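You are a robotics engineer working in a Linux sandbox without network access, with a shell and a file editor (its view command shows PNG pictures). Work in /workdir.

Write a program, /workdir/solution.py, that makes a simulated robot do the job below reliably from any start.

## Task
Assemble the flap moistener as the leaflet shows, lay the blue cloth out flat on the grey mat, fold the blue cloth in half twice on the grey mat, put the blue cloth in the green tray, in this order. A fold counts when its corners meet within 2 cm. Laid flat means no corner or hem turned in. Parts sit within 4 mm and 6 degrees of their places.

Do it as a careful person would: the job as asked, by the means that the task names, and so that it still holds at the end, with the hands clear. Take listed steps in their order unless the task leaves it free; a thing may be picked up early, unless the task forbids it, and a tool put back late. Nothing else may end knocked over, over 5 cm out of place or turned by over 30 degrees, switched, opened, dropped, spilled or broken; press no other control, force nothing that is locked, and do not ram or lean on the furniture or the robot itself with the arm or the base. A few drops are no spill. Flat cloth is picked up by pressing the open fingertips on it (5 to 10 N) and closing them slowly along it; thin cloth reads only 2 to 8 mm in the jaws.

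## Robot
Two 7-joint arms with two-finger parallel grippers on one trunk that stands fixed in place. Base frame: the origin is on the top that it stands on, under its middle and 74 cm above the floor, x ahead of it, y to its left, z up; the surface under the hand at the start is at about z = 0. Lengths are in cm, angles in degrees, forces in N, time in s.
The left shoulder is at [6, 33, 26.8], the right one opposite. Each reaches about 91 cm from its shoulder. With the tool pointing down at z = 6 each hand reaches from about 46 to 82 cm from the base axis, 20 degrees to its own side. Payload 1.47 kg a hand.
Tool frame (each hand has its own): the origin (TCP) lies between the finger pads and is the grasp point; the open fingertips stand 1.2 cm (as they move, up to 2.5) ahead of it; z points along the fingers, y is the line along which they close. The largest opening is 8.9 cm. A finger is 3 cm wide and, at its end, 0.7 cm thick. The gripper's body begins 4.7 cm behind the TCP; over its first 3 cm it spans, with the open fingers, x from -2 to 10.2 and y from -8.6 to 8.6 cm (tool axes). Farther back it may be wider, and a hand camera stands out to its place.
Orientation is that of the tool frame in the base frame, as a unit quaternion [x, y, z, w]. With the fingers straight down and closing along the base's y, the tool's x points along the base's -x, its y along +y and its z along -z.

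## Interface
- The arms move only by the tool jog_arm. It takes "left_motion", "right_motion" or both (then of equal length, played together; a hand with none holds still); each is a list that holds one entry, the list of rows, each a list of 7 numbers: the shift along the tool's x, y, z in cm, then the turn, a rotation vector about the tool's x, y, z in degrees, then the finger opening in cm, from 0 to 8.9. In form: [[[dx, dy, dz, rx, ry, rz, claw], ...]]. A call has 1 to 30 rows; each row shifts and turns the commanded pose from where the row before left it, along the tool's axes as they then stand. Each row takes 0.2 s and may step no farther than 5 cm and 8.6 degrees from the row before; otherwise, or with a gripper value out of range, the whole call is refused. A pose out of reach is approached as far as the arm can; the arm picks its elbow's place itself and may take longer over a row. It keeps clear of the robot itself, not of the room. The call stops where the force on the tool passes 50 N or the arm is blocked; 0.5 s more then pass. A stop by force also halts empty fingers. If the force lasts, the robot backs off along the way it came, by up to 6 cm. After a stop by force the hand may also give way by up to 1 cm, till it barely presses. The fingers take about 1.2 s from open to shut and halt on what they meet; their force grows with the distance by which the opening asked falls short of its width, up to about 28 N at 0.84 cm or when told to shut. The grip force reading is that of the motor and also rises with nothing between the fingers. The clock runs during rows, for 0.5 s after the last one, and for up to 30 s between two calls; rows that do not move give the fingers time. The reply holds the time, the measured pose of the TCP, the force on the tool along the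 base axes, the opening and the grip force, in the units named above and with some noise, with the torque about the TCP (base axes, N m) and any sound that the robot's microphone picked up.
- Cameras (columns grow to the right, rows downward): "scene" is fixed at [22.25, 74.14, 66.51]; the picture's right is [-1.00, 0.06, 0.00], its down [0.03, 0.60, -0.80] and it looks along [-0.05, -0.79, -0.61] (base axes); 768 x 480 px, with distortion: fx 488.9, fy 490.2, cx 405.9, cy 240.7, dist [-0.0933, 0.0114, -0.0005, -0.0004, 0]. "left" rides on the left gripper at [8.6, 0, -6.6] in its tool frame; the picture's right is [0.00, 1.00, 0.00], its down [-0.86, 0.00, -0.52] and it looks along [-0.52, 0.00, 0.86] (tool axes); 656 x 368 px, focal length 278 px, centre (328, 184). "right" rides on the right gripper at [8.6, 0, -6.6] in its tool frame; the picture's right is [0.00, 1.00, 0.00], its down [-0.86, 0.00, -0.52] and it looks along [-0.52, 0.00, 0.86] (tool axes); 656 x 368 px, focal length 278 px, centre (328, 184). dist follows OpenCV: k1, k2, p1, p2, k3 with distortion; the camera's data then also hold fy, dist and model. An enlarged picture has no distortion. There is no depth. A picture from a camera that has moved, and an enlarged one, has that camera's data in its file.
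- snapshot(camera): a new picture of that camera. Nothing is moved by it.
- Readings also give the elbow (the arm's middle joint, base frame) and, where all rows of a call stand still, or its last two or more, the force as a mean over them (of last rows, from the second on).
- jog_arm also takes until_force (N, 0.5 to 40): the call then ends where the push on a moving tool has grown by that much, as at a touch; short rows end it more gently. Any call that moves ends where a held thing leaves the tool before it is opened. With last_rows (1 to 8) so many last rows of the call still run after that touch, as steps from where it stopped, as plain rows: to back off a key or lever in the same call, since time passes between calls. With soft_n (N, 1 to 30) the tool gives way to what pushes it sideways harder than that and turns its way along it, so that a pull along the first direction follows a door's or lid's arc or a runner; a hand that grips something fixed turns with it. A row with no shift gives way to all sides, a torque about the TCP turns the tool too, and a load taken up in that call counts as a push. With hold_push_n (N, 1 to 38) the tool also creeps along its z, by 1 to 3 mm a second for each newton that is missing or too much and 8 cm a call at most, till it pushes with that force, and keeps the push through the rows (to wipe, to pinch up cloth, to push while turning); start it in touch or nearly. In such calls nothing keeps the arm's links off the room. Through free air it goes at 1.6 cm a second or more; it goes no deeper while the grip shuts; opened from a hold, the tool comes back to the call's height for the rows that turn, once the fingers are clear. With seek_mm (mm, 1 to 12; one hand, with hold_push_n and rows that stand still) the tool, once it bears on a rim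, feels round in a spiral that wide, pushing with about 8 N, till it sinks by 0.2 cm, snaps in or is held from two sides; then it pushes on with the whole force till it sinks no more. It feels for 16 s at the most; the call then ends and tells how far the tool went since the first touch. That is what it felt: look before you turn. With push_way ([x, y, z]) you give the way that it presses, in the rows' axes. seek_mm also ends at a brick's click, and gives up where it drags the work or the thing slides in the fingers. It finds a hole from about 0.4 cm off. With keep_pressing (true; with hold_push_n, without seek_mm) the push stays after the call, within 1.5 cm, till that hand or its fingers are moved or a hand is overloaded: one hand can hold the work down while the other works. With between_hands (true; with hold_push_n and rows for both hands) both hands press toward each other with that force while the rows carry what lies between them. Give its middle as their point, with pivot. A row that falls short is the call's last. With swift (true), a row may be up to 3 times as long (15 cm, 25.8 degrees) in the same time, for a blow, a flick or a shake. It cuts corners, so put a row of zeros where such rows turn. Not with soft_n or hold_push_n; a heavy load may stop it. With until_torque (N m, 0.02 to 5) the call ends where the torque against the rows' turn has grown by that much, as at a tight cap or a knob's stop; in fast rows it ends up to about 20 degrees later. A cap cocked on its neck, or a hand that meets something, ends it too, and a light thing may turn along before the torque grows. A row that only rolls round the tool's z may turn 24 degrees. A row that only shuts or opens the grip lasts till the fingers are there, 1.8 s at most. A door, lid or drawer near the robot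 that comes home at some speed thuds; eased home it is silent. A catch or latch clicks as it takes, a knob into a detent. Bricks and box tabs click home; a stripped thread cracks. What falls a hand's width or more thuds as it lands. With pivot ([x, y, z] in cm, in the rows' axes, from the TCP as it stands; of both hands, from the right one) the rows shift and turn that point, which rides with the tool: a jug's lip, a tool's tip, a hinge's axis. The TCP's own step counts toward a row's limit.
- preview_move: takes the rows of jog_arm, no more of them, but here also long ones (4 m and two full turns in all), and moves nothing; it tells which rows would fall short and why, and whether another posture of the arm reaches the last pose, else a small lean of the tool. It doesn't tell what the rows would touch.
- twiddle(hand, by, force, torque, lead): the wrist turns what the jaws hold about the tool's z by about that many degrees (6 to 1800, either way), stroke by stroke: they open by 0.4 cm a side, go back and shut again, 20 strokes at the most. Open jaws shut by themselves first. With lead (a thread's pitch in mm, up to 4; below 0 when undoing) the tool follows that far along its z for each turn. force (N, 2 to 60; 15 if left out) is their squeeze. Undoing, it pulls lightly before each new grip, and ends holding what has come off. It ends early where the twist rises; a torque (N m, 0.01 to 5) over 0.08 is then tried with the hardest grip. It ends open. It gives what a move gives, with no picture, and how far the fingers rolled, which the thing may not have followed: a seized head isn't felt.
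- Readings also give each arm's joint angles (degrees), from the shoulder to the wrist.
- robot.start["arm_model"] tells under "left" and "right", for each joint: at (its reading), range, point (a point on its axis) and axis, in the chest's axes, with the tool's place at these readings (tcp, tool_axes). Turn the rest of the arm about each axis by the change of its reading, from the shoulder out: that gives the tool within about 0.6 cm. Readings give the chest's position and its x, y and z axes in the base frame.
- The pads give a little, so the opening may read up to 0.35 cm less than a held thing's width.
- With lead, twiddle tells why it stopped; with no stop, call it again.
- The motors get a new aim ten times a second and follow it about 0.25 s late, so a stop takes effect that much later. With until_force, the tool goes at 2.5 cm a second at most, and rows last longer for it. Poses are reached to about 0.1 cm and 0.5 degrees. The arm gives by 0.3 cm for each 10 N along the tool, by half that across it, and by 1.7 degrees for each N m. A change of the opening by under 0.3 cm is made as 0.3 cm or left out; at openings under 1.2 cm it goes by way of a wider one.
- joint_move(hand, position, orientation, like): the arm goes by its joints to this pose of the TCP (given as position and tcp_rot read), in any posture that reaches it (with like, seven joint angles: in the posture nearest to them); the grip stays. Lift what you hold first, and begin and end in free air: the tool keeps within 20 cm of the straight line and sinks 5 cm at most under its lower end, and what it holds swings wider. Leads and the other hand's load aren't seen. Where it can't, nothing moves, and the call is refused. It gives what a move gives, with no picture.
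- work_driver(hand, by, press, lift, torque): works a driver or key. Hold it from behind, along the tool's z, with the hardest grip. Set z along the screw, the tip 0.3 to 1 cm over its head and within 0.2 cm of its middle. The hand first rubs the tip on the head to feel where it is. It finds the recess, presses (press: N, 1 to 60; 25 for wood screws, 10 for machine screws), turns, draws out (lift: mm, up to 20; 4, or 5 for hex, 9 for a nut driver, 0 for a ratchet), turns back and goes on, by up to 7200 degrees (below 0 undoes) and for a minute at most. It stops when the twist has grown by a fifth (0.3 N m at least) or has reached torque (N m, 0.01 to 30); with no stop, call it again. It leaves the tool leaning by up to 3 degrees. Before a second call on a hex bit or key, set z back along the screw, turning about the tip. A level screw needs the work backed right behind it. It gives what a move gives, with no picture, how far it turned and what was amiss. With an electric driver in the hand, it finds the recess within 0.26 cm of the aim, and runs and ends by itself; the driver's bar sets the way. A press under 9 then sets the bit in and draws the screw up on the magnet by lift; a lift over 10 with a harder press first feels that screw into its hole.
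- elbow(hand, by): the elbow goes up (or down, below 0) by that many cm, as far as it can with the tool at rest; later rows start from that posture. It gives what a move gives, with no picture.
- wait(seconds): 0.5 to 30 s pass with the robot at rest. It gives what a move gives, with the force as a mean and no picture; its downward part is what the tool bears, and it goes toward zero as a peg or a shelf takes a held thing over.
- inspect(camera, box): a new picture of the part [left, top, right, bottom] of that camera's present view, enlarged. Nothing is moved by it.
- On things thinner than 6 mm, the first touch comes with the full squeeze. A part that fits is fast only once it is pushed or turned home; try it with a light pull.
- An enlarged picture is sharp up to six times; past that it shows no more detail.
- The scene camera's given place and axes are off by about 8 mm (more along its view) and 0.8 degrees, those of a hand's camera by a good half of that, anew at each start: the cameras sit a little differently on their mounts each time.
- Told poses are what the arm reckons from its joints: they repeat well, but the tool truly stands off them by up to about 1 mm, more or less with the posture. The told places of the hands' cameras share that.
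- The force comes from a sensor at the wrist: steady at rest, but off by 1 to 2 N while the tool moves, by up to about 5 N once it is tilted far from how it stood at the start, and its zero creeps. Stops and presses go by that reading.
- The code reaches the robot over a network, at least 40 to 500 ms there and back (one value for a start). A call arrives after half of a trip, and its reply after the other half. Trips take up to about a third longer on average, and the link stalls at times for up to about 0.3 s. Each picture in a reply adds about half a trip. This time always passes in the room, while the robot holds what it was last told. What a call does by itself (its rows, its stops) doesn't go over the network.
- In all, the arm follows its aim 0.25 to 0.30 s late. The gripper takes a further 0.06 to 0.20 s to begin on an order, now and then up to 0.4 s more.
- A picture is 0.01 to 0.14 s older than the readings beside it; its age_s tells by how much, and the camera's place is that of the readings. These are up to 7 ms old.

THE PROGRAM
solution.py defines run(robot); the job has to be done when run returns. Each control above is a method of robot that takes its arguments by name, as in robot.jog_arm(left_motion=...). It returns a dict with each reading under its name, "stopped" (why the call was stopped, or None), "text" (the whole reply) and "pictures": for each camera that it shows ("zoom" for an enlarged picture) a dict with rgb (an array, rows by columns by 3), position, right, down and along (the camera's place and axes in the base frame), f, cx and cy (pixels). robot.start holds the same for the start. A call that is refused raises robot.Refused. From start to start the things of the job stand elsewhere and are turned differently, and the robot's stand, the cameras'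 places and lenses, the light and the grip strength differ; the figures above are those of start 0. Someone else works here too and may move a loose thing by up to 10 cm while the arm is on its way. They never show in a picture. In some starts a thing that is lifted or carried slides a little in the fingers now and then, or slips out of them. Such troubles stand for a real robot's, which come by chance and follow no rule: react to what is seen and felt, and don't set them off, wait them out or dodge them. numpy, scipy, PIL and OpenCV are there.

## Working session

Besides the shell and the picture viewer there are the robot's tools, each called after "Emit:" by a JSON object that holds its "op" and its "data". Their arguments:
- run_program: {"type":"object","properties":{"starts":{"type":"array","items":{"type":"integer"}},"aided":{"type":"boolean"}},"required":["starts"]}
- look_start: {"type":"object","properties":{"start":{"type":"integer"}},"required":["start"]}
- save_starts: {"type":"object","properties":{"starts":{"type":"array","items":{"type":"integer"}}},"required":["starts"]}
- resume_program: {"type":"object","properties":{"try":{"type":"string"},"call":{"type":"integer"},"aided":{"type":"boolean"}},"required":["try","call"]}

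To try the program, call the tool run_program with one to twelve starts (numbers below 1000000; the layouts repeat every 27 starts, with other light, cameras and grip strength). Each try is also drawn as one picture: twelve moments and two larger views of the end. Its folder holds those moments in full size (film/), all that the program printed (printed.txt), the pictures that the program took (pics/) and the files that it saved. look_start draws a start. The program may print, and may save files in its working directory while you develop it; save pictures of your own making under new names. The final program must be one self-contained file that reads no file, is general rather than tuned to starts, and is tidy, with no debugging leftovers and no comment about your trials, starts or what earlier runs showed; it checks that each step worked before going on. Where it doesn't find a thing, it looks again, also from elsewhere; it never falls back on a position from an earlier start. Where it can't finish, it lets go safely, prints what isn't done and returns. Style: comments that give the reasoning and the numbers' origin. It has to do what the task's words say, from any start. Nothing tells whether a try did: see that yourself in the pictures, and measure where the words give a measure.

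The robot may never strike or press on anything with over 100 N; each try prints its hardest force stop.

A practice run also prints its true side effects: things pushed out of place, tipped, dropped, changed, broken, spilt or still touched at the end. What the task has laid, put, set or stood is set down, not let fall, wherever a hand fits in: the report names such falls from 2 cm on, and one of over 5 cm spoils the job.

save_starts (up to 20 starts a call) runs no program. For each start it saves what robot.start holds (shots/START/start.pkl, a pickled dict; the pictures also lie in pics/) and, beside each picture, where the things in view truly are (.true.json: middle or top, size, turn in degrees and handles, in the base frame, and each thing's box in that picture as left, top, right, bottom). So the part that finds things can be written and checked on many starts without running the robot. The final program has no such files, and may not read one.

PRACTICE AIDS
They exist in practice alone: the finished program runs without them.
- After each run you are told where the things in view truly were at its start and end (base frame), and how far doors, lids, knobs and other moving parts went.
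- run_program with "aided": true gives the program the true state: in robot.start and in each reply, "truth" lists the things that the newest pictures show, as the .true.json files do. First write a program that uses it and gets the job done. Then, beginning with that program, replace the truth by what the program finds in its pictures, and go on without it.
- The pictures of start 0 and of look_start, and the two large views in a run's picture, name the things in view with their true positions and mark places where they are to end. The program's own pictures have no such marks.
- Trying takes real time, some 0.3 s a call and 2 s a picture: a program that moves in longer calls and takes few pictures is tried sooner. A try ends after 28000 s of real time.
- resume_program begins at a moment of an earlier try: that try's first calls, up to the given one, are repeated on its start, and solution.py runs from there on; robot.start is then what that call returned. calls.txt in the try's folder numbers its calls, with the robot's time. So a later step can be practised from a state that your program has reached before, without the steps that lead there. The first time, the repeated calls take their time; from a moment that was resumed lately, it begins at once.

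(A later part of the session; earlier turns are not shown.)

```bash
cd /workdir; cat src/k_fold.py src/m_run.py
```

```text
# ---------------------------------------------------------------------------------------------
# Folding the cloth
# ---------------------------------------------------------------------------------------------

# The more layers a pinch is to take, the more cloth it needs to get the undermost off the mat.
PAIR_PINCH = (5.8, 3.9, 0.19)    # two corners that lie on each other
CREASE_PINCH = (4.2, 2.8, 0.3)   # along a crease
CARRY_PINCH = (3.8, 2.8, 0.16)   # across two creases, one within the other
FOUR_LAYERS = (0.265, 0.85)      # what the jaws read on those; on the outer one alone, 0.2 to 0.24
AMPLE = 1.3                      # a plan with this score needs no bettering


def size_after(ways):
    """The cloth's extent after these folds: along the first one's direction, and across it."""
    return CLOTH_SIDE / np.array([1 + (len(ways) > 0), 1 + (len(ways) > 1)])


def turned(vectors, angle):
    return [way(heading(vector) + angle) for vector in vectors]


class Folder(Spreader):
    """Folds the flat cloth twice and puts it in the tray.

    For the first fold both hands lift it by its middle line and lay it down again, so that
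    the halves hang level by themselves. For the second they take one end over to the other.
    `ways` are the directions of the folds made so far; the four corners end in the direction of
    their sum.
    """

    # A held corner's way over to the opposite one, as shares of the length, of the height that a
    # taut cloth would allow and of the tilt. Staying under that height spares the lower half.
    ARC = ((0.11, 0.4, 0), (0.22, 0.68, 0.15), (0.48, 0.92, 0.4), (0.72, 0.75, 0.7),
           (0.92, 0.3, 0.95), (1, 0, 1))
    # Tilted outward by 35 degrees at the end, the jaws lay the pinched tip down pointing the
    # right way. Where there is no room for that, they tilt less or askew: (cost, outward, aside).
    TILTS = sorted(((35 - tilt) / 35 + abs(aside) / 80, tilt, aside)
                   for tilt in (35, 23, 12, 0) for aside in (0, 14, -14, 28, -28))

    def __init__(self, rig, mat, centre):
        super().__init__(rig, mat, centre)
        self.half_beds = []
        self.begin([])

    def begin(self, ways):
        """Note that the cloth has these folds now, and that nothing has been done to it since."""
        self.ways, self.strokes, self.slides, self.cut = ways, 0, 0, 0.0
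        self.was_on_mat = self.carried = False

    # ---- plans ----

    def plan_halving(self, quad, floor):
        """(score, poses, grips, how to lay) for lifting the flat cloth by a middle line.

        If it lies a little askew, the lines that halve the angles of its diagonals serve best.
        """
        middle, options = quad.mean(axis=0), []
        for k in range(4):
            along = unit(unit(quad[k] - middle) + unit(quad[k - 1] - middle))
            hems = [((a + b) / 2 - middle) @ along for a, b in (quad[[k, k - 1]], quad[[k - 2, k - 3]])]
            options.append((0, Ridge(middle + along * (hems[0] - 2), left_of(along)),
                            Ridge(middle + along * (hems[1] + 2), left_of(along))))
        span = min(dist(left.xy, right.xy) for _, left, right in options)
        return self.best_lift(HALF, self.half_beds, options, round(span, 1), floor)

    def grip_at(self, quad, index, out, crease):
        """The grip on a corner of the halved cloth, which is to be folded toward `out`.

        What has been pinched stays a little curled, so it is laid a little beyond its place.
        """
        corner, middle = quad[index], quad.mean(axis=0)
        edges = [unit(quad[k % 4] - corner) for k in (index + 1, index - 1)]
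        if (corner - middle) @ crease < 0:
            return Grip(corner, unit(sum(edges)), PAIR_PINCH, beyond=0.4)
        # At the crease the jaws close along it. The hands are 11 cm apart: this one leans away.
        along, across = sorted(edges, key=lambda edge: -abs(edge @ out))
        return Grip(corner + across * 1.8, along, CREASE_PINCH, crease * 18, beyond=0.1)

    def arc(self, grip, goal, side, tilt):
        """The spots of a hand that lays one corner on another, lets go and backs off."""
        out, low = -goal.inward, 2.0
        end = goal.xy + out * grip.beyond
        lean = grip.lean + tilt @ np.array([out, left_of(out)])
        swing, radius = wrap(heading(out) - heading(grip.inward)), dist(grip.xy, end) / 2
        spots = [Spot(grip.xy + (end - grip.xy) * share, low + height * (radius - low),
                      side + swing * share, 0, grip.lean + (lean - grip.lean) * part, share == 1)
                 for share, height, part in self.ARC]
        back = from_rotvec(at(left_of(lean), 0)) @ UP * 3
        return [*grip.spots(side), *spots, Spot(end, low - 0.4, side + swing, 1.5, lean, True),
                Spot(end + back[:2], low + back[2], side + swing, 1.5, lean, True),
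                Spot(end + back[:2], 9, side + swing, 1.5, lean / 2)]

    def arcs(self, arm, grip, goal, floor):
        """(cost, spots) of the best few arcs on which this hand could take that corner over."""
        found = []
        for side in grip.sides:
            if self.planner.plan([{arm: grip.spots(side)[1]}], floor)[1]:
                arcs = ((cost, self.arc(grip, goal, side, tilt)) for cost, *tilt in self.TILTS)
                found += itertools.islice((
                    (cost, spots) for cost, spots in arcs
                    if self.planner.plan([{arm: spot} for spot in spots[7:10]], floor + cost)[1]), 5)
        return found

    def plan_fold(self, quad, crease, floor):
        """(score, poses, grips, direction) of the best second fold."""
        best = (floor, None, None, None)
        for out in [out for out in normals_of(quad) if abs(out @ crease) < 0.5]:
            order, grips = np.argsort(quad @ out), [self.grip_at(quad, k, out, crease) for k in range(4)]
            goals = {held: next(k for k in order[2:] if (k - held) % 2) for held in order[:2]}
            folded = np.array([(corner + quad[goals.get(k, k)]) / 2 for k, corner in enumerate(quad)])
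            astray = 6 * self.off_mat(folded)
            for held in (order[:2], order[1::-1]) if best[0] + astray < AMPLE else ():
                choices = []
                for arm, k in zip(self.arms, held):
                    choices.append(self.arcs(arm, grips[k], grips[goals[k]], best[0] + astray)
                                   if all(choices) else [])
                for (a, left), (b, right) in sorted(itertools.product(*choices),
                                                    key=lambda pair: pair[0][0] + pair[1][0]):
                    cost = astray + max(a, b) + min(a, b) / 2
                    spots = [dict(zip(self.arms, both)) for both in zip(left, right)]
                    if self.planner.plan(spots[7:8], best[0] + cost + 0.05)[1] is None:
                        continue
                    score, poses = self.planner.plan(spots, best[0] + cost + 0.05)
                    if poses is not None and self.planner.passable(poses):
                        best = (score - cost, poses, dict(zip(self.arms, (grips[k] for k in held))), out)
        return best

    def plan_carry(self, quad, ways, floor):
        """(score, poses, grips, direction) for one hand to take the cloth to the tray.

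        Held by the middle of the second crease, all four layers hang alike and cannot shift. They
        are drawn in over the tray's rim, so that the corners trail and do not stub on its floor.
        """
        best, tray = (floor, None, None, None), self.rig.obstacles["tray"]
        crease = quad[np.argsort(quad @ ways[1])[:2]].mean(axis=0)
        grip = Grip(crease - 0.3 * ways[0], ways[1], CARRY_PINCH)
        hang, ahead = CLOTH_SIDE / 2 - grip.depth, CLOTH_SIDE / 4 - grip.depth
        rim = ahead + tray.half[0]
        for arm, side in itertools.product(self.arms, grip.sides):
            lifting = [*grip.spots(side), Spot(grip.xy + grip.inward, 5, side),
                       Spot(grip.xy + grip.inward * hang * 0.6, hang + 4, side)]
            most, lift = self.planner.plan([{arm: spot} for spot in lifting], best[0] + 0.05)
            for onward in map(way, heading(tray.axes[:, 0]) + np.arange(0, 360, 90)) if lift else ():
                end = tray.centre[:2] + onward * ahead
                swing = wrap(heading(onward) - heading(-grip.inward))
                laying = [Spot(end - onward * back, z, side + swing) for back, z in (
                    (rim + 5, hang + 7), (rim + 4, hang + 1), (rim - 2, hang - 1), (hang - 2.4, 7),
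                    (5.3, 4.5), (2.3, 3.5), (0, 1.0))]
                edge = np.array([at(end - onward * (rim + 4) + left_of(onward) * s, 2) for s in (-7, 0, 7)])
                score, lay = self.planner.plan([{arm: spot} for spot in laying], best[0] + 0.05)
                score = min(score, most) - abs(swing) / 400 + min(self.rig.free(edge) - 1, 0) / 2
                if lay is not None and score > best[0]:
                    best = (score, lift + lay, {arm: grip}, onward)
        return best

    def plan_next(self, quad, ways, floor):
        if len(ways) == 2:
            return self.plan_carry(quad, ways, floor)
        return self.plan_fold(quad, -ways[0], floor) if ways else self.plan_halving(quad, floor)

    def off_mat(self, quad):
        """The share of a rectangle that does not lie on the mat."""
        local = (cover_of(quad, 24) - self.mat[:2]) @ turn(UP, self.mat[2])[:2, :2]
        return float(np.mean((np.abs(local) > np.divide(MAT_SIZE, 2)).any(axis=1)))

    def places(self, ways, now):
        """(cost, corners, ways) of the places on and round the mat that have room for the cloth.

        The flat cloth cannot be turned by much, so it has to keep in line with the mat.
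        """
        options = []
        for u, v, angle in itertools.product(range(-20, 21, 2), range(-12, 21, 2),
                                             range(0, 360, 45) if ways else (-15, 0, 15)):
            middle, toward = self.on_mat(u, v), self.mat[2] + angle
            place = rectangle_at(middle, way(toward), *size_after(ways))
            swing, room = wrap(toward - heading(ways[0])) if ways else 0, self.room_for(place)
            if room > -0.3:
                options.append((3 * self.off_mat(place) + dist(middle, now) / 100 + max(1.5 - room, 0) / 3
                                + (abs(swing) / 300 if ways else abs(angle) / 50),
                                place, turned(ways, swing)))
        return sorted(options, key=lambda option: option[0])

    def site(self, ways, now, floor=-6.0):
        """(corners, ways) at the place that best suits the next step; None if none beats `floor`.

        Where the robot stands close to the mat, the part that is to be lifted may have to
        overhang it.
        """
        best = (floor, None)
        for cost, place, new_ways in self.places(ways, now):
            least = max(best[0] + cost + 0.15, -2.5)
            if least > AMPLE or cost > 2.2:
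                break
            score, poses = self.plan_next(place, new_ways, least)[:2]
            if poses is not None:
                best = (score - cost, (place, new_ways))
        return best[1]

    def lay_out_plans(self):
        """Choose where the halved cloth is to be laid, and from that where the flat one is."""
        site = self.site([way(0)], self.mat[:2])
        goal, ways = (site[0].mean(axis=0), site[1]) if site else (self.mat[:2], [way(self.mat[2])])
        self.half_beds = sorted((
            (4 * self.off_mat(place) + 0.3 * (self.overhang(place) > -1) + dist(place.mean(axis=0), goal) / 40
             + abs(wrap(heading(new[0]) - heading(ways[0]), 180)) / 300, place.mean(axis=0), heading(-new[0]))
            for _, place, new in self.places(ways, goal)), key=lambda bed: bed[0])[:150]
        site = self.site([], self.mat[:2])
        self.home = site[0].mean(axis=0) if site else self.mat[:2]

    # ---- moves ----

    def halve(self, outline, poses, grips, how):
        """Both hands lift the flat cloth by its middle line and lay it down with that ahead."""
        self.pinch(grips, poses, outline)
        self.begin([])
        self.lead(poses[2:4], 2.0)
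        self.lay(poses[4:], how[1])
        self.begin([-way(how[1][2])])

    def mirrored(self, poses, grips, out):
        """The stations over the arc, shifted so that what was pinched off its planned place
        lands mirrored in the fold."""
        misses = {arm: arm.tips()[:2] - grip.xy for arm, grip in grips.items()}
        return [{arm: (p + at(misses[arm] - 2 * share * (misses[arm] @ out) * out, 0), r, claw)
                 for arm, (p, r, claw) in pose.items()}
                for pose, share in zip(poses[2:], [share for share, _, _ in self.ARC] + [1] * 3)]

    def left_behind(self, arm, grip):
        """Whether a layer still lies where this hand has just lifted a corner from."""
        view = self.masked(self.rig.look(arm))
        pixels = view.project(np.array([at(grip.xy - grip.inward * s, 0.15) for s in (1, 1.5, 2)]))
        return np.sum((view.sample(navy(view), pixels[None])[0] > CLOTH_BLUE) & view.shows(pixels)) > 1

    def take_up(self, outline, poses, grips, stations, missed):
        """Pinch the cloth and lift it to the first of the stations(), which are returned.

        As long as the deepest grip has missed() a layer, that is set down and pinched anew.
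        """
        self.pinch(grips, poses, outline)
        arm = max(grips, key=lambda arm: grips[arm].depth)
        for wider in (0.5, 1.0, None):
            lying, onward = {arm: (arm.aim_p + 0.5 * UP, arm.aim_r, 0) for arm in grips}, stations()
            self.lead(onward[:1], 2.0)
            if not missed(arm, grips[arm]):
                return onward
            self.lead([lying], 2.0)
            if wider:
                self.gather(arm, grips[arm], poses[1][arm], [wider])
        raise Trouble("the lower layers do not come up")

    def fold(self, outline, poses, grips, out):
        """Both hands take one end of the halved cloth and lay it on the other."""
        rig, quad = self.rig, outline.quad()
        arc = self.take_up(outline, poses, grips, lambda: self.mirrored(poses, grips, out),
                           self.left_behind)
        self.begin([*self.ways, out])
        self.centre = quad.mean(axis=0) + out * np.ptp(quad @ out) / 4
        self.lead(arc[1:-3], 2.0)
        # The jaws open only a little, and slowly, so that they do not flick the corners.
        rig.jog({arm: rig.line((arm.aim_p, arm.aim_r, 0), pose, count=4) + [pose] * 2
                 for arm, pose in arc[-3].items()})
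        for arm in self.arms:
            arm.busy = False
        rig.move_both(arc[-2:-1], 1.0)
        rig.move_both(arc[-1:])

    def carry(self, outline, poses, grips, onward):
        """One hand takes the folded cloth and draws it down into the tray."""
        arm, ways = next(iter(grips)), self.ways
        self.take_up(outline, poses[:4], grips, lambda: poses[2:],
                     lambda *_: not FOUR_LAYERS[0] < arm.opening < FOUR_LAYERS[1])
        self.begin([])
        self.lead(poses[3:4], 2.0)
        hanging = np.array([(x, 0, z, 2.0) for x in (-6, 0, 6) for z in (6, 13)])
        self.rig.travel(arm, *poses[4][arm], load=[hanging])
        self.centre = self.rig.obstacles["tray"].centre[:2]
        self.lead(poses[5:], 1.5)
        self.release([arm])
        self.begin(turned(ways, heading(onward) - heading(-ways[1])))
        self.was_on_mat = self.carried = True

    def bring(self, outline, place, ways):
        """Slide the cloth to this place; the first time, to the nearest one wholly on the mat."""
        if not self.was_on_mat:
            place, ways = next((option[1:] for option in self.places(ways, place.mean(axis=0))
                                if self.overhang(option[1]) < -0.7), (place, ways))
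        swing = (wrap(heading(ways[0]) - heading(self.ways[0])) if ways else
                 wrap(heading(normals_of(place)[0]) - heading(normals_of(outline.quad())[0]), 90))
        self.slides += 1
        self.slide(outline, place.mean(axis=0), swing)
        self.ways = ways

    # ---- checks ----

    def misfit(self, outline):
        """By how much the outline's worst side differs from that of the cloth as it should lie."""
        quad = outline.quad()
        first = self.ways[0] if self.ways else normals_of(quad)[0]
        edges = np.roll(quad, -1, axis=0) - quad
        wanted = [size_after(self.ways)[int(abs(unit(edge) @ first) < 0.7)] for edge in edges]
        return float(np.abs(sides_of(quad) - wanted).max())

    def neaten(self, outline):
        """Smooth the corners that may be curled; False once there is no more to be done."""
        if not self.ways:
            # A flat corner shows up to 0.6 short, and one with an old crease in it a little more.
            # The strokes go on while they help.
            cut, before = -min(map(outline.depth, outline.quad())), self.cut
            helps = self.strokes < 2 or (self.strokes < 5 and (cut < before - 0.25 or cut < 1.45))
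            self.cut, worked = cut, helps and self.smooth(outline, min(0.8 + 0.15 * self.strokes, 1.2))
        else:
            # What the pinches do to the uppermost layer does not show in the outline: the fold
            # leaves its corner curled, and the carrying draws it back by up to 2 cm.
            corner = max(outline.quad(), key=lambda corner: corner @ sum(self.ways))
            inward = unit(outline.centre - corner)
            worked = len(self.ways) == 2 and not self.strokes and (
                self.draw(corner, inward) if self.carried else self.stroke(corner, inward, 7.5))
        self.strokes += worked
        return worked

    def step(self):
        """Look at the cloth and do the one thing that it needs next; True once it is in the tray."""
        folds = len(self.ways)
        outline = self.look((34, 29.9, 22)[folds], (0.2, 0.4, 0.7)[folds] + 0.4 * self.carried)
        quad, share = outline.quad(), outline.area / size_after(self.ways).prod()
        self.ways = [max(normals_of(quad), key=lambda normal: normal @ old) for old in self.ways]
        misfit, cut = self.misfit(outline), -min(map(outline.depth, quad))
        if share > 0.88 and misfit < 1.8 and self.neaten(outline):
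            return False
        if share < 0.93 or misfit > 1.55 + 0.25 * self.carried or cut > (1.2, 2.5, 2.5)[folds]:
            loose = sum(self.ways, np.zeros(2))
            self.begin([])
            self.open_out(outline, loose)
            return False
        if folds == 2:
            tray = find_tray(self.rig, [])
            self.planner.refresh()
            if self.carried and tray.inside(quad).min() > 1.0:
                return True
            if self.carried and tray.inside(quad).min() > -2.0 and self.slides < 2:
                self.slides += 1
                self.slide(outline, tray.centre[:2], 0)
                return False
        self.was_on_mat |= self.overhang(quad) < (0.3 if self.slides < 2 else 1.5)
        score, *plan = self.plan_next(quad, self.ways, -2.5)
        # A slide has to be worth its while, and more so each time.
        enough = score - 3 * self.off_mat(quad) + 0.4 * (1 + self.slides) ** 2
        better = None if self.carried else self.site(
            self.ways, outline.centre, enough if self.was_on_mat and plan[0] else -6.0)
        if better is not None:
            self.bring(outline, *better)
        elif plan[0] is None:
            raise Trouble("the hands have no room for the cloth's next step")
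        else:
            (self.halve, self.fold, self.carry)[folds](outline, *plan)
        return False

    def put_away(self):
        self.planner.refresh()
        self.lay_out_plans()
        for _ in range(80):
            try:
                if self.step():
                    return
            except Trouble as trouble:
                print(f"cloth: {trouble}; looking again")
                self.put_down()
        raise Trouble("the cloth is not folded in the tray")


# ---------------------------------------------------------------------------------------------
# The job
# ---------------------------------------------------------------------------------------------

def find_heap(rig, mat, views):
    """The box round the crumpled cloth, as the survey shows it or else as closer views do."""
    for bearing in range(0, 360, 90):
        heap = patch(views, navy, 0.9, 3.3, 70)
        if heap is not None:
            return heap
        views = views + [rig.look_down(Box(mat[:2] + 15 * way(bearing), 0, 20, 20, 0).corners()[::2], 50)]
    raise Trouble("the cloth is not to be seen")


def hands_clear(rig):
    """Set down whatever is still held, and lift both hands well off the things."""
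    for arm in rig.arms.values():
        if arm.busy:
            with contextlib.suppress(Trouble):
                rig.move(arm, at(arm.aim_p, min(arm.aim_p[2], 3)), step=0.5, until_force=4)
            rig.jog({arm: [(arm.aim_p, arm.aim_r, min(arm.opening + 2, FULL_OPEN))]})
        arm.busy = False
        rig.withdraw(arm, 15.0)


def run(robot):
    rig = Rig(robot)
    undone = ["assemble the flap moistener", "lay the cloth flat, fold it and put it in the tray"]
    try:
        mat, views = survey(rig)
        find_tray(rig, views)
        assembly = Assembly(rig, mat, views)
        rig.obstacles["cloth"] = find_heap(rig, mat, views)
        assembly.build()
        undone.pop(0)
        Folder(rig, mat, rig.obstacles.pop("cloth").centre).put_away()
        undone.pop(0)
    except (Trouble, robot.Refused) as trouble:
        print(f"Giving up: {trouble}.")
    hands_clear(rig)
    print("Not done: " + "; ".join(undone) + "." if undone else "Done.")
```

```bash
cd /workdir; cat dev/tail.py dev/full.py | head -120; grep -h -o "out of reach[^\"]*" runs/096_start*/spy.txt | cut -c1-300 | head -40
```

```text
run = guarded(run)
def Kc(): return np.array(SPY[0].T['blue cloth']['own_corners'])
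def report(tag, folds):
    if 'blue cloth' not in SPY[0].T: return
    k = Kc(); D = np.linalg.norm(k[:, None] - k[None], axis=2); X = np.linalg.norm(k[:, None, :2] - k[None, :, :2], axis=2)
    if folds == 2: log('  ##', tag, 'D %.1f xy %.1f' % (D.max(), X.max()))
    elif folds == 1:
        ps = min((((0, 1), (2, 3)), ((0, 3), (1, 2))), key=lambda ps: D[ps[0]] + D[ps[1]]); log('  ##', tag, 'D', *['%.1f (xy %.1f)' % (D[p], X[p]) for p in ps])
_l2 = ClothHands.look
def _look2(s, *a):
    r = _l2(s, *a)
    if getattr(s, 'ways', None): report('folds %d carried %d ways %s misfit %.1f' % (len(s.ways), s.carried, [round(heading(w)) for w in s.ways], s.misfit(r)), len(s.ways))
    return r
ClothHands.look = _look2
_wrap(Folder, 'fold', lambda s, a, r: 'toward %.0f lean %s' % (heading(a[3]), [np.round(np.degrees(a[1][7][x][1][:2, 2] @ np.array([a[3], left_of(a[3])]).T * -1)) for x in s.arms]))
_wrap(Folder, 'carry', lambda s, a, r: '')
_wrap(Folder, 'halve', lambda s, a, r: 'bed %s %d' % (a[3][1][1].round(), a[3][1][2]))
_wrap(ClothHands, 'stroke', lambda s, a, r: 'K %s' % r if s.ways else None)
_wrap(Folder, 'plan_next', lambda s, a, r: None if a[2] != -2.5 or sys._getframe(2).f_code.co_name != 'step' else '%.2f' % r[0])
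import sys
_wrap(ClothHands, 'draw', lambda s, a, r: str(r))
_wrap(ClothHands, 'gather', lambda s, a, r: None if len(a[3]) > 1 else 'again %.2f' % a[0].opening)
_wrap(Folder, 'take_up', lambda s, a, r: ' '.join('%.2f' % x.opening for x in a[2]))
_wrap(Rig, 'raise_elbow', lambda s, a, r: '%s q %s' % (a[0].name, a[0].q.round()))
_wrap(Folder, 'left_behind', lambda s, a, r: '%s z %s' % (r, Kc()[:, 2]) if 'blue cloth' in SPY[0].T else str(r))
_l3 = ClothHands.look
def _look3(s, *a):
    o = _l3(s, *a)
    if o.area / CLOTH_SIDE ** 2 > 0.88 and 'blue cloth' in SPY[0].T:
        K = Kc(); st = []
        for j in range(4):
            q = min(o.quad(), key=lambda q: dist(q, K[j, :2])); cut, i, z = -o.depth(q), (K[j, :2] - q) @ unit(o.centre - q), K[j, 2]
            kind = 'ok' if cut < 1.05 and i < 1.6 else 'under' if z < 0.2 and i > 2.2 else 'up' if z >= 0.2 and i > cut + 0.4 else 'pleat'
            if kind != 'ok': st.append('%d:%s %.1f/%.1f/%.1f' % (j, kind, cut, i, z))
        log('  ## flat', *st)
    return o
ClothHands.look = _look3
_survey = survey
def survey(rig):
    mat, views = _survey(rig); RIG.append((rig, mat))
    pickle.dump({h: rig.arms[h].mount for h in HANDS}, open('mounts.pkl', 'wb'))
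    return mat, views
RIG = []
_pa = Folder.put_away
def _put_away(s):
    pickle.dump((s.mat, ''), open('mat.pkl', 'wb'))
    pickle.dump({n: (type(o).__name__, o.__dict__) for n, o in s.rig.obstacles.items()}, open('room.pkl', 'wb'))
    log(SPY[0].n, 'CLOTH BEGINS', SPY[0].last['time_s']); _pa(s)
Folder.put_away = _put_away
_run = run
def run(robot):
    _run(Spy(robot))
out of reach, approached as far as the arm can: row 9 (row 9: the arm would meet the other arm; short by 2.1 cm and 0.0 degrees)
out of reach, approached as far as the arm can: row 1
out of reach, approached as far as the arm can: row 1
out of reach, approached as far as the arm can: row 1
out of reach, approached as far as the arm can: row 1
out of reach, approached as far as the arm can: row 1
out of reach, approached as far as the arm can: row 1
out of reach, approached as far as the arm can: row 1
out of reach, approached as far as the arm can: row 1
out of reach, approached as far as the arm can: row 1
out of reach, approached as far as the arm can: row 9 (row 9: the arm would meet the robot's body; short by 0.4 cm and 0.0 degrees) stopped in row 10 (right hand): the force on the tool changed by as much as was asked; the commanded pose now lies on the row's line, as far along as the tool got
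out of reach, approached as far as the arm can: row 1
out of reach, approached as far as the arm can: row 1
out of reach, approached as far as the arm can: row 1
out of reach, approached as far as the arm can: row 1
out of reach, approached as far as the arm can: row 1
out of reach, approached as far as the arm can: row 1
out of reach, approached as far as the arm can: row 11 (row 11: the arm would meet the robot's body; short by 0.7 cm and 0.0 degrees)
out of reach, approached as far as the arm can: row 1 (row 1: the arm would meet the other arm; short by 1.3 cm and 0.0 degrees)
out of reach, approached as far as the arm can: row 14 (row 14: the arm would meet the robot's body; short by 0.4 cm and 0.0 degrees) stopped in row 15 (left hand): the force on the tool changed by as much as was asked; the commanded pose now lies on the row's line, as far along as the tool got
out of reach, approached as far as the arm can: row 9 (row 9: the arm would meet the robot's body; short by 0.2 cm and 0.0 degrees)
out of reach, approached as far as the arm can: row 1 (row 1: the arm would meet the other arm; short by 2.8 cm and 0.0 degrees)
out of reach, approached as far as the arm can: row 1
out of reach, approached as far as the arm can: row 1
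out of reach, approached as far as the arm can: row 1
out of reach, approached as far as the arm can: row 1
out of reach, approached as far as the arm can: row 8 (row 8: the arm would meet the robot's body; short by 0.4 cm and 0.0 degrees)
out of reach, approached as far as the arm can: row 1
out of reach, approached as far as the arm can: row 1
out of reach, approached as far as the arm can: row 6 (row 6: the arm is stretched; short by 0.5 cm and 0.0 degrees) stopped in row 6 (right hand): the force on the tool changed by as much as was asked; the commanded pose now lies on the row's line, as far along as the tool got
out of reach, approached as far as the arm can: row 1
out of reach, approached as far as the arm can: row 5 (row 5: the arm is stretched; short by 0.5 cm and 0.0 degrees)
out of reach, approached as far as the arm can: row 1 (row 1: the arm is stretched; short by 1.7 cm and 0.0 degrees)
out of reach, approached as far as the arm can: row 1
out of reach, approached as far as the arm can: row 1
out of reach, approached as far as the arm can: row 1
out of reach, approached as far as the arm can: row 1
out of reach, approached as far as the arm can: row 1 stops so far: 1, the hardest at 57 N
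out of reach, approached as far as the arm can: row 1 stops so far: 1, the hardest at 57 N
out of reach, approached as far as the arm can: row 1 stops so far: 1, the hardest at 57 N
```

```bash
cd /workdir; grep -n -i "291\|itself" runs/096_start8/spy.txt | cut -c1-600 | head; cat src/b_arm.py
```

```text
144:144 291 235.3 jog_arm {} R1 p[28.56, -43.45, 12.01] f[-0.3, 0.6, -0.3] o5.68 q[-15, -38, -10, 168, -8, 49, 57]
157:157 405 289.1 jog_arm {} L11 p[30.25, 4.92, 52.83] f[-0.4, -2.0, 1.0] o8.88 q[63, 12, -1, 50, -23, 137, -26] the left wrist leant on something, up to 348 N hardest press of base, trunk or arm so far: 290 N stops so far: 2, the hardest at 291 N stopped in row 5 (right hand): the force on the tool passed its limit at 291 N (the readings are from after the stop) (hand on the other arm); the commanded pose is now t
158:158 406 291.7 jog_arm {} R6 p[17.11, -4.64, 41.41] f[-0.8, 0.5, -0.3] o7.28 q[43, -35, 19, 116, 4, 93, -13] the left wrist leant on something, up to 29 N hardest press of base, trunk or arm so far: 290 N stops so far: 2, the hardest at 291 N
159:159 408 294.2 jog_arm {} L9 p[40.32, 13.09, 34.85] f[-0.3, -0.1, 0.0] o8.88 q[45, -15, -13, 112, -3, 83, 3] hardest press of base, trunk or arm so far: 290 N stops so far: 2, the hardest at 291 N
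160:160 409 297.7 jog_arm {} R14 p[20.08, -21.36, 40.92] f[-0.4, 0.5, -0.1] o8.88 q[10, -55, 11, 126, 9, 107, 50] hardest press of base, trunk or arm so far: 290 N stops so far: 2, the hardest at 291 N
162:162 412 300.8 jog_arm {} R9 p[40.74, -13.02, 36.06] f[-0.3, 0.8, -0.1] o8.88 q[23, -14, 5, 110, 1, 84, -1] hardest press of base, trunk or arm so far: 290 N stops so far: 2, the hardest at 291 N
163:163 413 302.0 jog_arm {} R2 p[40.72, -13.04, 36.06] f[-0.8, 0.5, 0.1] o8.88 q[23, -15, 5, 110, 1, 84, -1] hardest press of base, trunk or arm so far: 290 N stops so far: 2, the hardest at 291 N
164:164 416 306.6 jog_arm {} L21 p[-2.74, -20.1, 45.27] f[-0.5, 0.0, -0.2] o8.88 q[87, 23, 20, 48, -8, 108, -42] left hand out of reach, approached as far as the arm can: row 19 (row 19: the arm would meet the other arm; short by 1.8 cm and 3.0 degrees) hardest press of base, trunk or arm so far: 290 N stops so far: 2, the hardest at 291 N
165:165 417 308.1 jog_arm {} R4 p[27.2, -11.86, 36.04] f[-0.8, 0.7, 0.4] o8.88 q[30, -34, 10, 125, 5, 88, -6] hardest press of base, trunk or arm so far: 290 N stops so far: 2, the hardest at 291 N
166:166 419 312.0 jog_arm {} L16 p[9.77, -16.03, 42.61] f[-0.4, 0.2, -0.3] o8.88 q[77, 0, 13, 86, -10, 87, 60] hardest press of base, trunk or arm so far: 290 N stops so far: 2, the hardest at 291 N
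# ---------------------------------------------------------------------------------------------
# The arms: kinematics, clearance and paths
# ---------------------------------------------------------------------------------------------

FULL_OPEN = 8.9
CAMERA_AT = np.array([8.6, 0.0, -6.6])     # the hand's camera in tool axes, from the data sheet
CAMERA_LEAN = 31.2                         # it looks this far across the tool's z

# With all joints at zero the arm stands stretched upward, and its joints turn about z and y by
# turns. Its members, from the robot's arm_model, as complex numbers: up + 1j * ahead.
UPPER_ARM, FOREARM, HAND = 29.3 + 5.25j, 34.25 - 7.75j, 24.67 - 7.6j
# Capsules (link, from, to, radius) round the right arm stretched upward, from the foot of its
# first axis, fitted to its outline in the scene camera. The left arm is its mirror image.
LINK_SHAPES = [
    (0, (0, 0, 2), (0, 0, 16), 5.4), (1, (0, 0, 16), (0, 0, 27), 5.0),
    (2, (0, 0, 27), (0, 6.5, 27), 4.8), (2, (0, 6.5, 27), (0, 6.5, 37), 4.6),
    (2, (0, 6.5, 37), (0, 0, 41), 4.6), (3, (0, 0, 41), (0, 0, 50), 4.6),
    (3, (0, 0, 50), (5, 0, 56), 4.6), (4, (5, 0, 56), (5, -8, 56), 4.6),
    (4, (5, -8, 56), (-2.5, -7, 65), 4.4), (4, (-2.5, -7, 65), (-2.5, 0, 68), 4.4),
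    (5, (-2.5, 0, 68), (-2.5, 0, 76), 4.2), (5, (-2.5, 0, 76), (-2.5, -6, 84), 3.2),
    (5, (-2.5, -6, 84), (-2.5, -6, 90), 3.4), (6, (-2.5, -2, 90), (-2.5, 2, 90), 4.2),
    (6, (-2.5, 0, 90), (-10, 0, 90), 4.2), (6, (-10, 0, 90), (-10, 0, 101), 4.2)]
# The camera mast between the arms: its foot, its bracket and its pole, measured likewise.
MAST_SHAPES = [((0, 0, 0), (0, 0, 6), 6.0), ((-8, 0, 11.5), (3.5, 0, 11.5), 3.8),
               ((-1, 0, 14), (-18, 0, 80), 2.6)]


def beads(a, b, radius):
    """A capsule as a row of spheres (x, y, z, radius)."""
    count = int(np.ceil(dist(a, b) / radius)) + 1
    return np.c_[np.linspace(a, b, count), np.full(count, radius)]


def gap(a, b):
    """The least distance between two sets of spheres."""
    return float((cdist(a[:, :3], b[:, :3]) - a[:, 3:] - b[:, 3]).min())


MAST = np.vstack([beads(*shape) for shape in MAST_SHAPES])


def tip_lead(opening):
    """How far the fingertips stand ahead of the TCP.

    The fingers ride on 5.5 cm links: 1.2 cm when open, 2.5 cm at most, as touching the top
    confirms.
    """
    return 5.5 * np.sqrt(1 - ((opening - 1.807) / 11) ** 2) - 3.004


BODY_SPHERES = 15


@functools.lru_cache(maxsize=64)
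def hand_shape(opening):
    """Spheres round the gripper in tool axes: its body with the camera, then the fingers.

    Measured with the other hand's camera: a pad is 4 cm long, a backing doubles its thickness
    from 0.9 cm behind the tip on, and then the links bow outward.
    """
    tip, half = tip_lead(opening), opening / 2
    fingers = [(x, s * (half + 0.36), tip - back, 0.38) for s in (-1, 1)
               for x in (-1.15, 0, 1.15) for back in (0.38, 2.0, 3.6)]
    fingers += [(0, s * (half + 0.7), tip - back, 0.75) for s in (-1, 1) for back in (1.5, 3.0)]
    rest = [(0, s * y, z, r) for s in (-1, 1) for y, z, r in (
        (half + 1.0, tip - 5.0, 1.1), (half + 2.7, tip - 6.2, 1.0),
        (4.1 + 0.38 * opening, -4.4 - 0.28 * opening, 1.2), (3, -6.9, 2.4), (2, -9.5, 3.8))]
    rest += [(0, 0, -6.9, 2.4), (0, 0, -13, 4.0), (-4.5, 0, -10, 2.6), (8.4, 0, -6.9, 2.2),
             (5.5, 0, -9.5, 1.6)]
    return np.array(rest + fingers)


def finger_outlines(opening):
    """The corners of the pads, backings and links of both fingers, in tool axes."""
    tip, half = tip_lead(opening), opening / 2
    pieces = ((1.6, ((-0.1, -0.1), (0.85, -0.1), (-0.1, 4.2), (0.85, 4.2))),
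              (0.95, ((0.5, 0.8), (1.55, 0.8), (0.5, 4.2), (1.55, 4.2))),
              (1.6, ((0.1, 3.9), (2.0, 3.9), (4.8, 6.3), (-1.0, 6.3))))
    return [np.array([(x, side * (half + out), tip - back) for x in (-width, width)
                      for out, back in profile]) for side in (-1, 1) for width, profile in pieces]


def twist(axis, point):
    """The 4 x 4 matrix that gives each point's speed in a turn about this axis."""
    spin = np.cross(np.eye(3), axis)
    return np.vstack([np.c_[spin, -spin @ point], np.zeros(4)])


def seen_from_link(vector, angles):
    """A vector in the axes of the link that follows these joints (radians; about z, y, z, ...)."""
    x, y, z = vector
    for index, angle in enumerate(angles):
        s, c = math.sin(angle), math.cos(angle)
        x, y, z = (c * x - s * z, y, s * x + c * z) if index % 2 else (c * x + s * y, c * y - s * x, z)
    return x, y, z


def reach(x, y, z, swing, behind):
    """Joints 1 to 4 (radians) that take the wrist this far from the shoulder, or None.

    The sign of `behind` tells whether the arm leans so far back that the wrist is behind it.
    """
    bend = (x * x + y * y + z * z - abs(UPPER_ARM) ** 2 - abs(FOREARM) ** 2) / (
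        2 * abs(UPPER_ARM * FOREARM))
    if abs(bend) > 1:
        return None
    elbow = math.acos(bend) + cmath.phase(UPPER_ARM / FOREARM)
    span = UPPER_ARM + FOREARM * cmath.rect(1, elbow)
    aside = span.imag * math.sin(swing)
    if math.hypot(x, y) < abs(aside):
        return None
    ahead = math.copysign(math.sqrt(x * x + y * y - aside * aside), -behind)
    return (math.atan2(y, x) - math.atan2(aside, ahead),
            math.atan2(ahead, z) - math.atan2(span.imag * math.cos(swing), span.real), swing, elbow)


class Arm:
    """One arm's model and its present state."""

    def __init__(self, name, start):
        self.name = name
        model = start["arm_model"][name]
        self.limits = (np.array(model["range"]) + (3, -1.5)).tolist()
        self.limits[3][0] = 38.0      # the arm is stretched straight with joint 4 at 23 degrees
        self.shoulder = np.add(model["point"][0], start["chest position"])
        self.base, self.mirror = self.shoulder[:2], float(np.sign(model["axis"][0][2]))
        members = np.cumsum([0, 0, 0, UPPER_ARM, FOREARM, 0, HAND])
        points = self.shoulder + np.c_[members.imag, np.zeros(7), members.real]
        self.twists = np.array([twist((0, 1, 0) if index % 2 else UP * self.mirror, point)
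                                for index, point in enumerate(points)])
        self.tool = np.vstack([np.c_[np.diag([-1, -1, 1]), points[6]], (0, 0, 0, 1)])
        foot, flip = at(self.base, 0), np.array([1, self.mirror, 1])
        shapes = [(link, beads(foot + flip * a, foot + flip * b, r))
                  for link, a, b, r in LINK_SHAPES]
        self.link_of = np.concatenate([np.full(len(s), link) for link, s in shapes])
        self.first = np.searchsorted(self.link_of, range(8)).tolist()     # each link's first sphere
        self.shape = np.vstack([s for _, s in shapes])
        self.mount = np.zeros(6)
        self.busy = False
        self.halts = []          # poses that it could not get to, or past
        self.read(start)
        self.aim_p, self.aim_r, self.claw = self.p, self.r, FULL_OPEN
        picture = start["pictures"][name]
        self.focal, self.frame = picture["f"], np.array(np.shape(picture["rgb"])[1::-1])

    def read(self, reply):
        name = self.name
        self.p = np.array(reply[name + "_position"])
        self.r = Rotation.from_quat(reply[name + "_tcp_rot"]).as_matrix()
        self.q = np.array(reply[name + "_joint angles"])
        self.force = np.array(reply[name + "_wrist_force"])
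        self.opening = reply[name + "_opening"]

    def tips(self):
        return self.p + self.r[:, 2] * tip_lead(self.opening)

    def frame_round(self, points):
        """The box of the camera's picture, in its own proportions, that holds these points."""
        local = ((points - self.p) @ self.r - CAMERA_AT) @ turn((0, 1, 0), -CAMERA_LEAN)
        pixels = np.c_[local[:, 1], -local[:, 0]] / local[:, 2:] * self.focal + self.frame / 2
        low, high = np.clip(pixels.min(axis=0) - 12, 0, None), pixels.max(axis=0) + 12
        size = self.frame * np.clip(((high - low) / self.frame).max(), 0.4, 1)
        corner = np.clip((low + high - size) / 2, 0, self.frame - size)
        return [int(v) for v in (*corner, *(corner + size))]

    def frames(self, q):
        """Each link's motion from the stretched posture, the base's first; then the tool's pose."""
        angles, eye = np.radians(q)[:, None, None], np.eye(4)
        steps = eye + np.sin(angles) * self.twists + (1 - np.cos(angles)) * self.twists @ self.twists
        steps[-1] = steps[-1] @ self.tool
        return np.array(list(itertools.accumulate(steps, np.matmul, initial=eye)))

    def pose(self, q):
        tool = self.frames(q)[-1]
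        return tool[:3, 3].copy(), tool[:3, :3]

    def follow(self, p, r, q):
        """Joint angles near q for this pose, with joint 3 (the elbow's swing) kept; or None.

        Joint 7 sets where the wrist is, and that sets joints 1 to 4. So joint 7 is turned, by
        the secant method, until the axis of joint 6 stands square to the forearm.
        """
        rows, stem = r.tolist(), (p - self.shoulder - HAND.real * r[:, 2]).tolist()
        lean, swing, elbow, roll = map(math.radians, (q[1], q[2] * self.mirror, q[3], q[6] * self.mirror))
        span = UPPER_ARM + FOREARM * cmath.rect(1, elbow)
        behind = -span.imag * math.cos(swing) * math.cos(lean) - span.real * math.sin(lean)
        step, before = 0.05, None
        for _ in range(14):
            s, c = math.sin(roll), math.cos(roll)
            wrist = [v + HAND.imag * (c * x - s * y) for v, (x, y, _) in zip(stem, rows)]
            joints = reach(*wrist, swing, behind)
            if joints is None:
                return None
            x, y, skew = seen_from_link([-s * x - c * y for x, y, _ in rows], joints)
            if abs(skew) < 1e-4:
                break
            if before is not None:
                step = max(-0.5, min(0.5, step * skew / (before - skew + 1e-12)))
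            roll, before = roll + step, skew
        else:
            return None
        turning = math.atan2(-x, y)
        x, _, z = seen_from_link([row[2] for row in rows], (*joints, turning))
        found = [math.degrees(angle) * (1 if index % 2 else self.mirror)
                 for index, angle in enumerate((*joints, turning, math.atan2(x, z), roll))]
        found[0] = q[0] + wrap(found[0] - q[0])
        inside = all(low < angle < high for angle, (low, high) in zip(found, self.limits))
        return np.array(found) if inside else None

    def posture(self, p, r, swing=0.0):
        """The elbow-up posture for this pose, or None. Joint 7 is 0 with the camera outward."""
        outward = heading(p[:2] - HAND.real * r[:2, 2] - self.base)
        roll = max(-165, min(165, self.mirror * wrap(outward - side_of(r))))
        return self.follow(p, r, [self.mirror * outward - swing, 0, swing, 110, 0, 70, roll])

    def spheres(self, q, opening, load=()):
        """The links, the gripper's body, the fingers and their load as spheres in the base frame."""
        frames, own = self.frames(q)[:, :3], np.concatenate([self.shape, hand_shape(opening), *load])
        count, centres = len(self.shape), own.copy()
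        centres[:, 3] = 1
        own[:count, :3] = np.einsum("nij,nj->ni", frames[self.link_of], centres[:count])
        own[count:, :3] = centres[count:] @ frames[-1].T
        return own
```

```bash
cd /workdir; sed -n 148,157p runs/096_start8/spy.txt | cut -c1-420; echo; grep -n "" runs/096_start8/log.txt | sed -n 1,400p | grep -n -A12 "CLOTH BEGINS" | cut -c1-200 | head -40; cat dev/clothlog.py | head -80
```

```text
148 294 239.1 jog_arm {} R1 p[28.52, -43.39, 10.25] f[-0.8, 0.4, -0.7] o5.68 q[-14, -35, -12, 170, -10, 44, 58]
149 296 242.4 jog_arm {'until_force': 5} R13 p[28.59, -43.43, 8.47] f[-0.4, 0.4, -0.4] o5.68 q[-14, -31, -12, 171, -10, 39, 58]
150 297 243.7 jog_arm {} R1 p[28.59, -43.43, 8.47] f[-0.5, 0.3, -0.1] o7.28 q[-14, -31, -12, 171, -10, 39, 58]
151 297 245.0 jog_arm {} R3 p[28.52, -43.38, 10.52] f[-1.0, 0.7, -0.1] o7.28 q[-14, -36, -11, 170, -10, 45, 58]
152 298 246.2 jog_arm {} R2 p[28.53, -43.35, 15.5] f[-0.7, 0.5, 0.0] o7.28 q[-14, -43, -10, 164, -8, 57, 57]
153 299  inspect {'camera': 'right', 'box': [152, 57, 503, 254]}
154 399 282.5 jog_arm {} R27 p[26.94, -11.73, 35.84] f[-4.4, -0.7, 0.6] o7.28 q[30, -35, 10, 126, 5, 88, -6]
155 402 285.2 jog_arm {} R8 p[26.97, -11.7, 35.9] f[-4.5, -0.9, 1.8] o7.28 q[29, -35, 10, 126, 5, 88, -6]
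156 403 287.1 jog_arm {} L12 p[25.58, -0.75, 39.84] f[-0.3, -0.8, -1.8] o8.88 q[63, -7, -2, 95, 0, 100, 1] left hand out of reach, approached as far as the arm can: row 3 (row 3: the arm would meet the other arm; short by 1.6 cm and 0.0 degrees) stops so far: 1 stopped in row 4 (left hand): the arm was blocked (hand on the other arm); the commanded pose is now the measured one
157 405 289.1 jog_arm {} L11 p[30.25, 4.92, 52.83] f[-0.4, -2.0, 1.0] o8.88 q[63, 12, -1, 50, -23, 137, -26] the left wrist leant on something, up to 348 N hardest press of base, trunk or arm so far: 290 N stops so far: 2, the hardest at 291 N stopped in row 5 (right hand): the force on the tool passed its limit at 291 N (the readings are from after the stop) (hand on the other arm); the commanded pose is now t

46:46:153 CLOTH BEGINS 246.2
47-47:167 look truth [[4.7, -15.5, 0.1], [16.2, -20.2, 0.4], [4.2, -16.8, 4.2], [-2.1, -11.6, 0.1]] 0.18 7.9
48-48:167 look area 0.18 long 21 sides [20.65  8.26 17.24  9.39] cut [1.61 2.36 1.65 1.59] over -1.7 hems [1.16, np.float64(1.49), np.float64(2.34)] 
49-49:178 pinch l 0.24 
50-50:179 PRINT cloth: the left arm cannot reach its aim; looking again
51-51:182 release l [24.75 15.57  0.96] 59 0.24
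52-52:185 raise_elbow left q [ 62. -18.  -4. 147.  -2.  52. 118.] 
53-53:187 raise_elbow left q [ 82. -29. -10. 133.  -5.  76.  44.] 
54-54:189 raise_elbow left q [ 93. -34. -13. 127.  -7.  87.  14.] 
55-55:192 raise_elbow left q [ 94. -35. -14. 126.  -8.  89.   8.] 
56-56:194 raise_elbow left q [ 73. -38.  -2. 132.  -1.  74.   3.] 
57-57:196 look truth [[27.1, -7.1, 0.7], [25.0, 17.0, 1.1], [24.4, -0.2, 0.1], [32.0, -18.9, 0.1]] 0.58 3.2
58-58:196 look area 0.57 long 38 sides [25.56 37.12 13.88 29.74] cut [0.83 9.21 0.48 3.25] over 12.5 hems [np.float64(1.16), 2.34] 
--
278:278:    log(SPY[0].n, 'CLOTH BEGINS', SPY[0].last['time_s']); _pa(s)
279-279:                                                          ~~~^^^
280-280:  File "solution.py", line 3228, in put_away
281-281:    self.put_down()
282-282:    ~~~~~~~~~~~~~^^
283-283:  File "solution.py", line 2812, in put_down
284-284:    self.rig.regroup()
285-285:    ~~~~~~~~~~~~~~~~^^
286-286:  File "solution.py", line 661, in regroup
287-287:    self.withdraw(arm)
288-288:    ~~~~~~~~~~~~~^^^^^
289-289:  File "solution.py", line 713, in withdraw
290-290:    self.move(arm, arm.p + step, arm.r, until_force=8)
def tc(tag):
    s = SPY[0]; t = s.T.get('blue cloth')
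    if t: log(s.n, tag, 'truth', t['own_corners'], t['lies_open'], t['top_z'])
def _look(s, a, r):
    tc('look'); q = r.quad()
    pickle.dump(dict(n=SPY[0].n, loop=r.loop, corners=[(c.xy, c.angle) for c in r.corners], truth=SPY[0].T.get('blue cloth')), OUTS); OUTS.flush()
    return 'area %.2f long %.0f sides %s cut %s over %.1f hems %s' % (r.area / CLOTH_SIDE ** 2, dist(*[c.xy for c in r.ends()]), sides_of(q), np.array([-r.depth(c) for c in q]), s.overhang(q), [round(h[0], 2) for h in r.hems()[:3]])
OUTS = open('outs.pkl', 'wb')
_wrap(ClothHands, 'look', _look)
_wrap(Spreader, 'stretch', lambda s, a, r: '%.1f %s %s' % (r, s.arms[0].force, s.arms[1].force))
_wrap(Spreader, 'spread', lambda s, a, r: '%s %s %s' % (round(a[3].width), a[4], r))
_wrap(Spreader, 'trail', lambda s, a, r: '')
_rel = ClothHands.release
def _release(s, *a):
    log(SPY[0].n, 'release', *['%s %s %d %.2f' % (x.name[0], x.tips(), side_of(x.r), x.opening) for x in a[0]]); _rel(s, *a)
ClothHands.release = _release
def cloth_job(robot):
    robot = Spy(robot); rig = Rig(robot)
    mat, views = survey(rig)
    pickle.dump({h: rig.arms[h].mount for h in HANDS}, open('mounts.pkl', 'wb'))
    tray = find_tray(rig, views)
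    job = Assembly(rig, mat, views)
    b = patch(views, navy, 0.9, 3.3, 70)
    pickle.dump((mat, rig.obstacles.keys().__repr__()), open('mat.pkl', 'wb'))
    pickle.dump({n: (type(o).__name__, o.__dict__) for n, o in rig.obstacles.items()}, open('room.pkl', 'wb'))
    return rig, Folder(rig, mat, b.centre), tray
_wrap(ClothHands, 'pinch', lambda s, a, r: ' '.join('%s %.2f' % (x.name[0], x.opening) for x in a[0]))
_wrap(ClothHands, 'slide', lambda s, a, r: '%s -> %s by %.0f' % (a[0].centre.round(), a[1].round(), a[2]))
_wrap(ClothHands, 'cure', lambda s, a, r: '%s cut %.1f %s' % (a[1].round(), -a[0].depth(a[1]), r))
```

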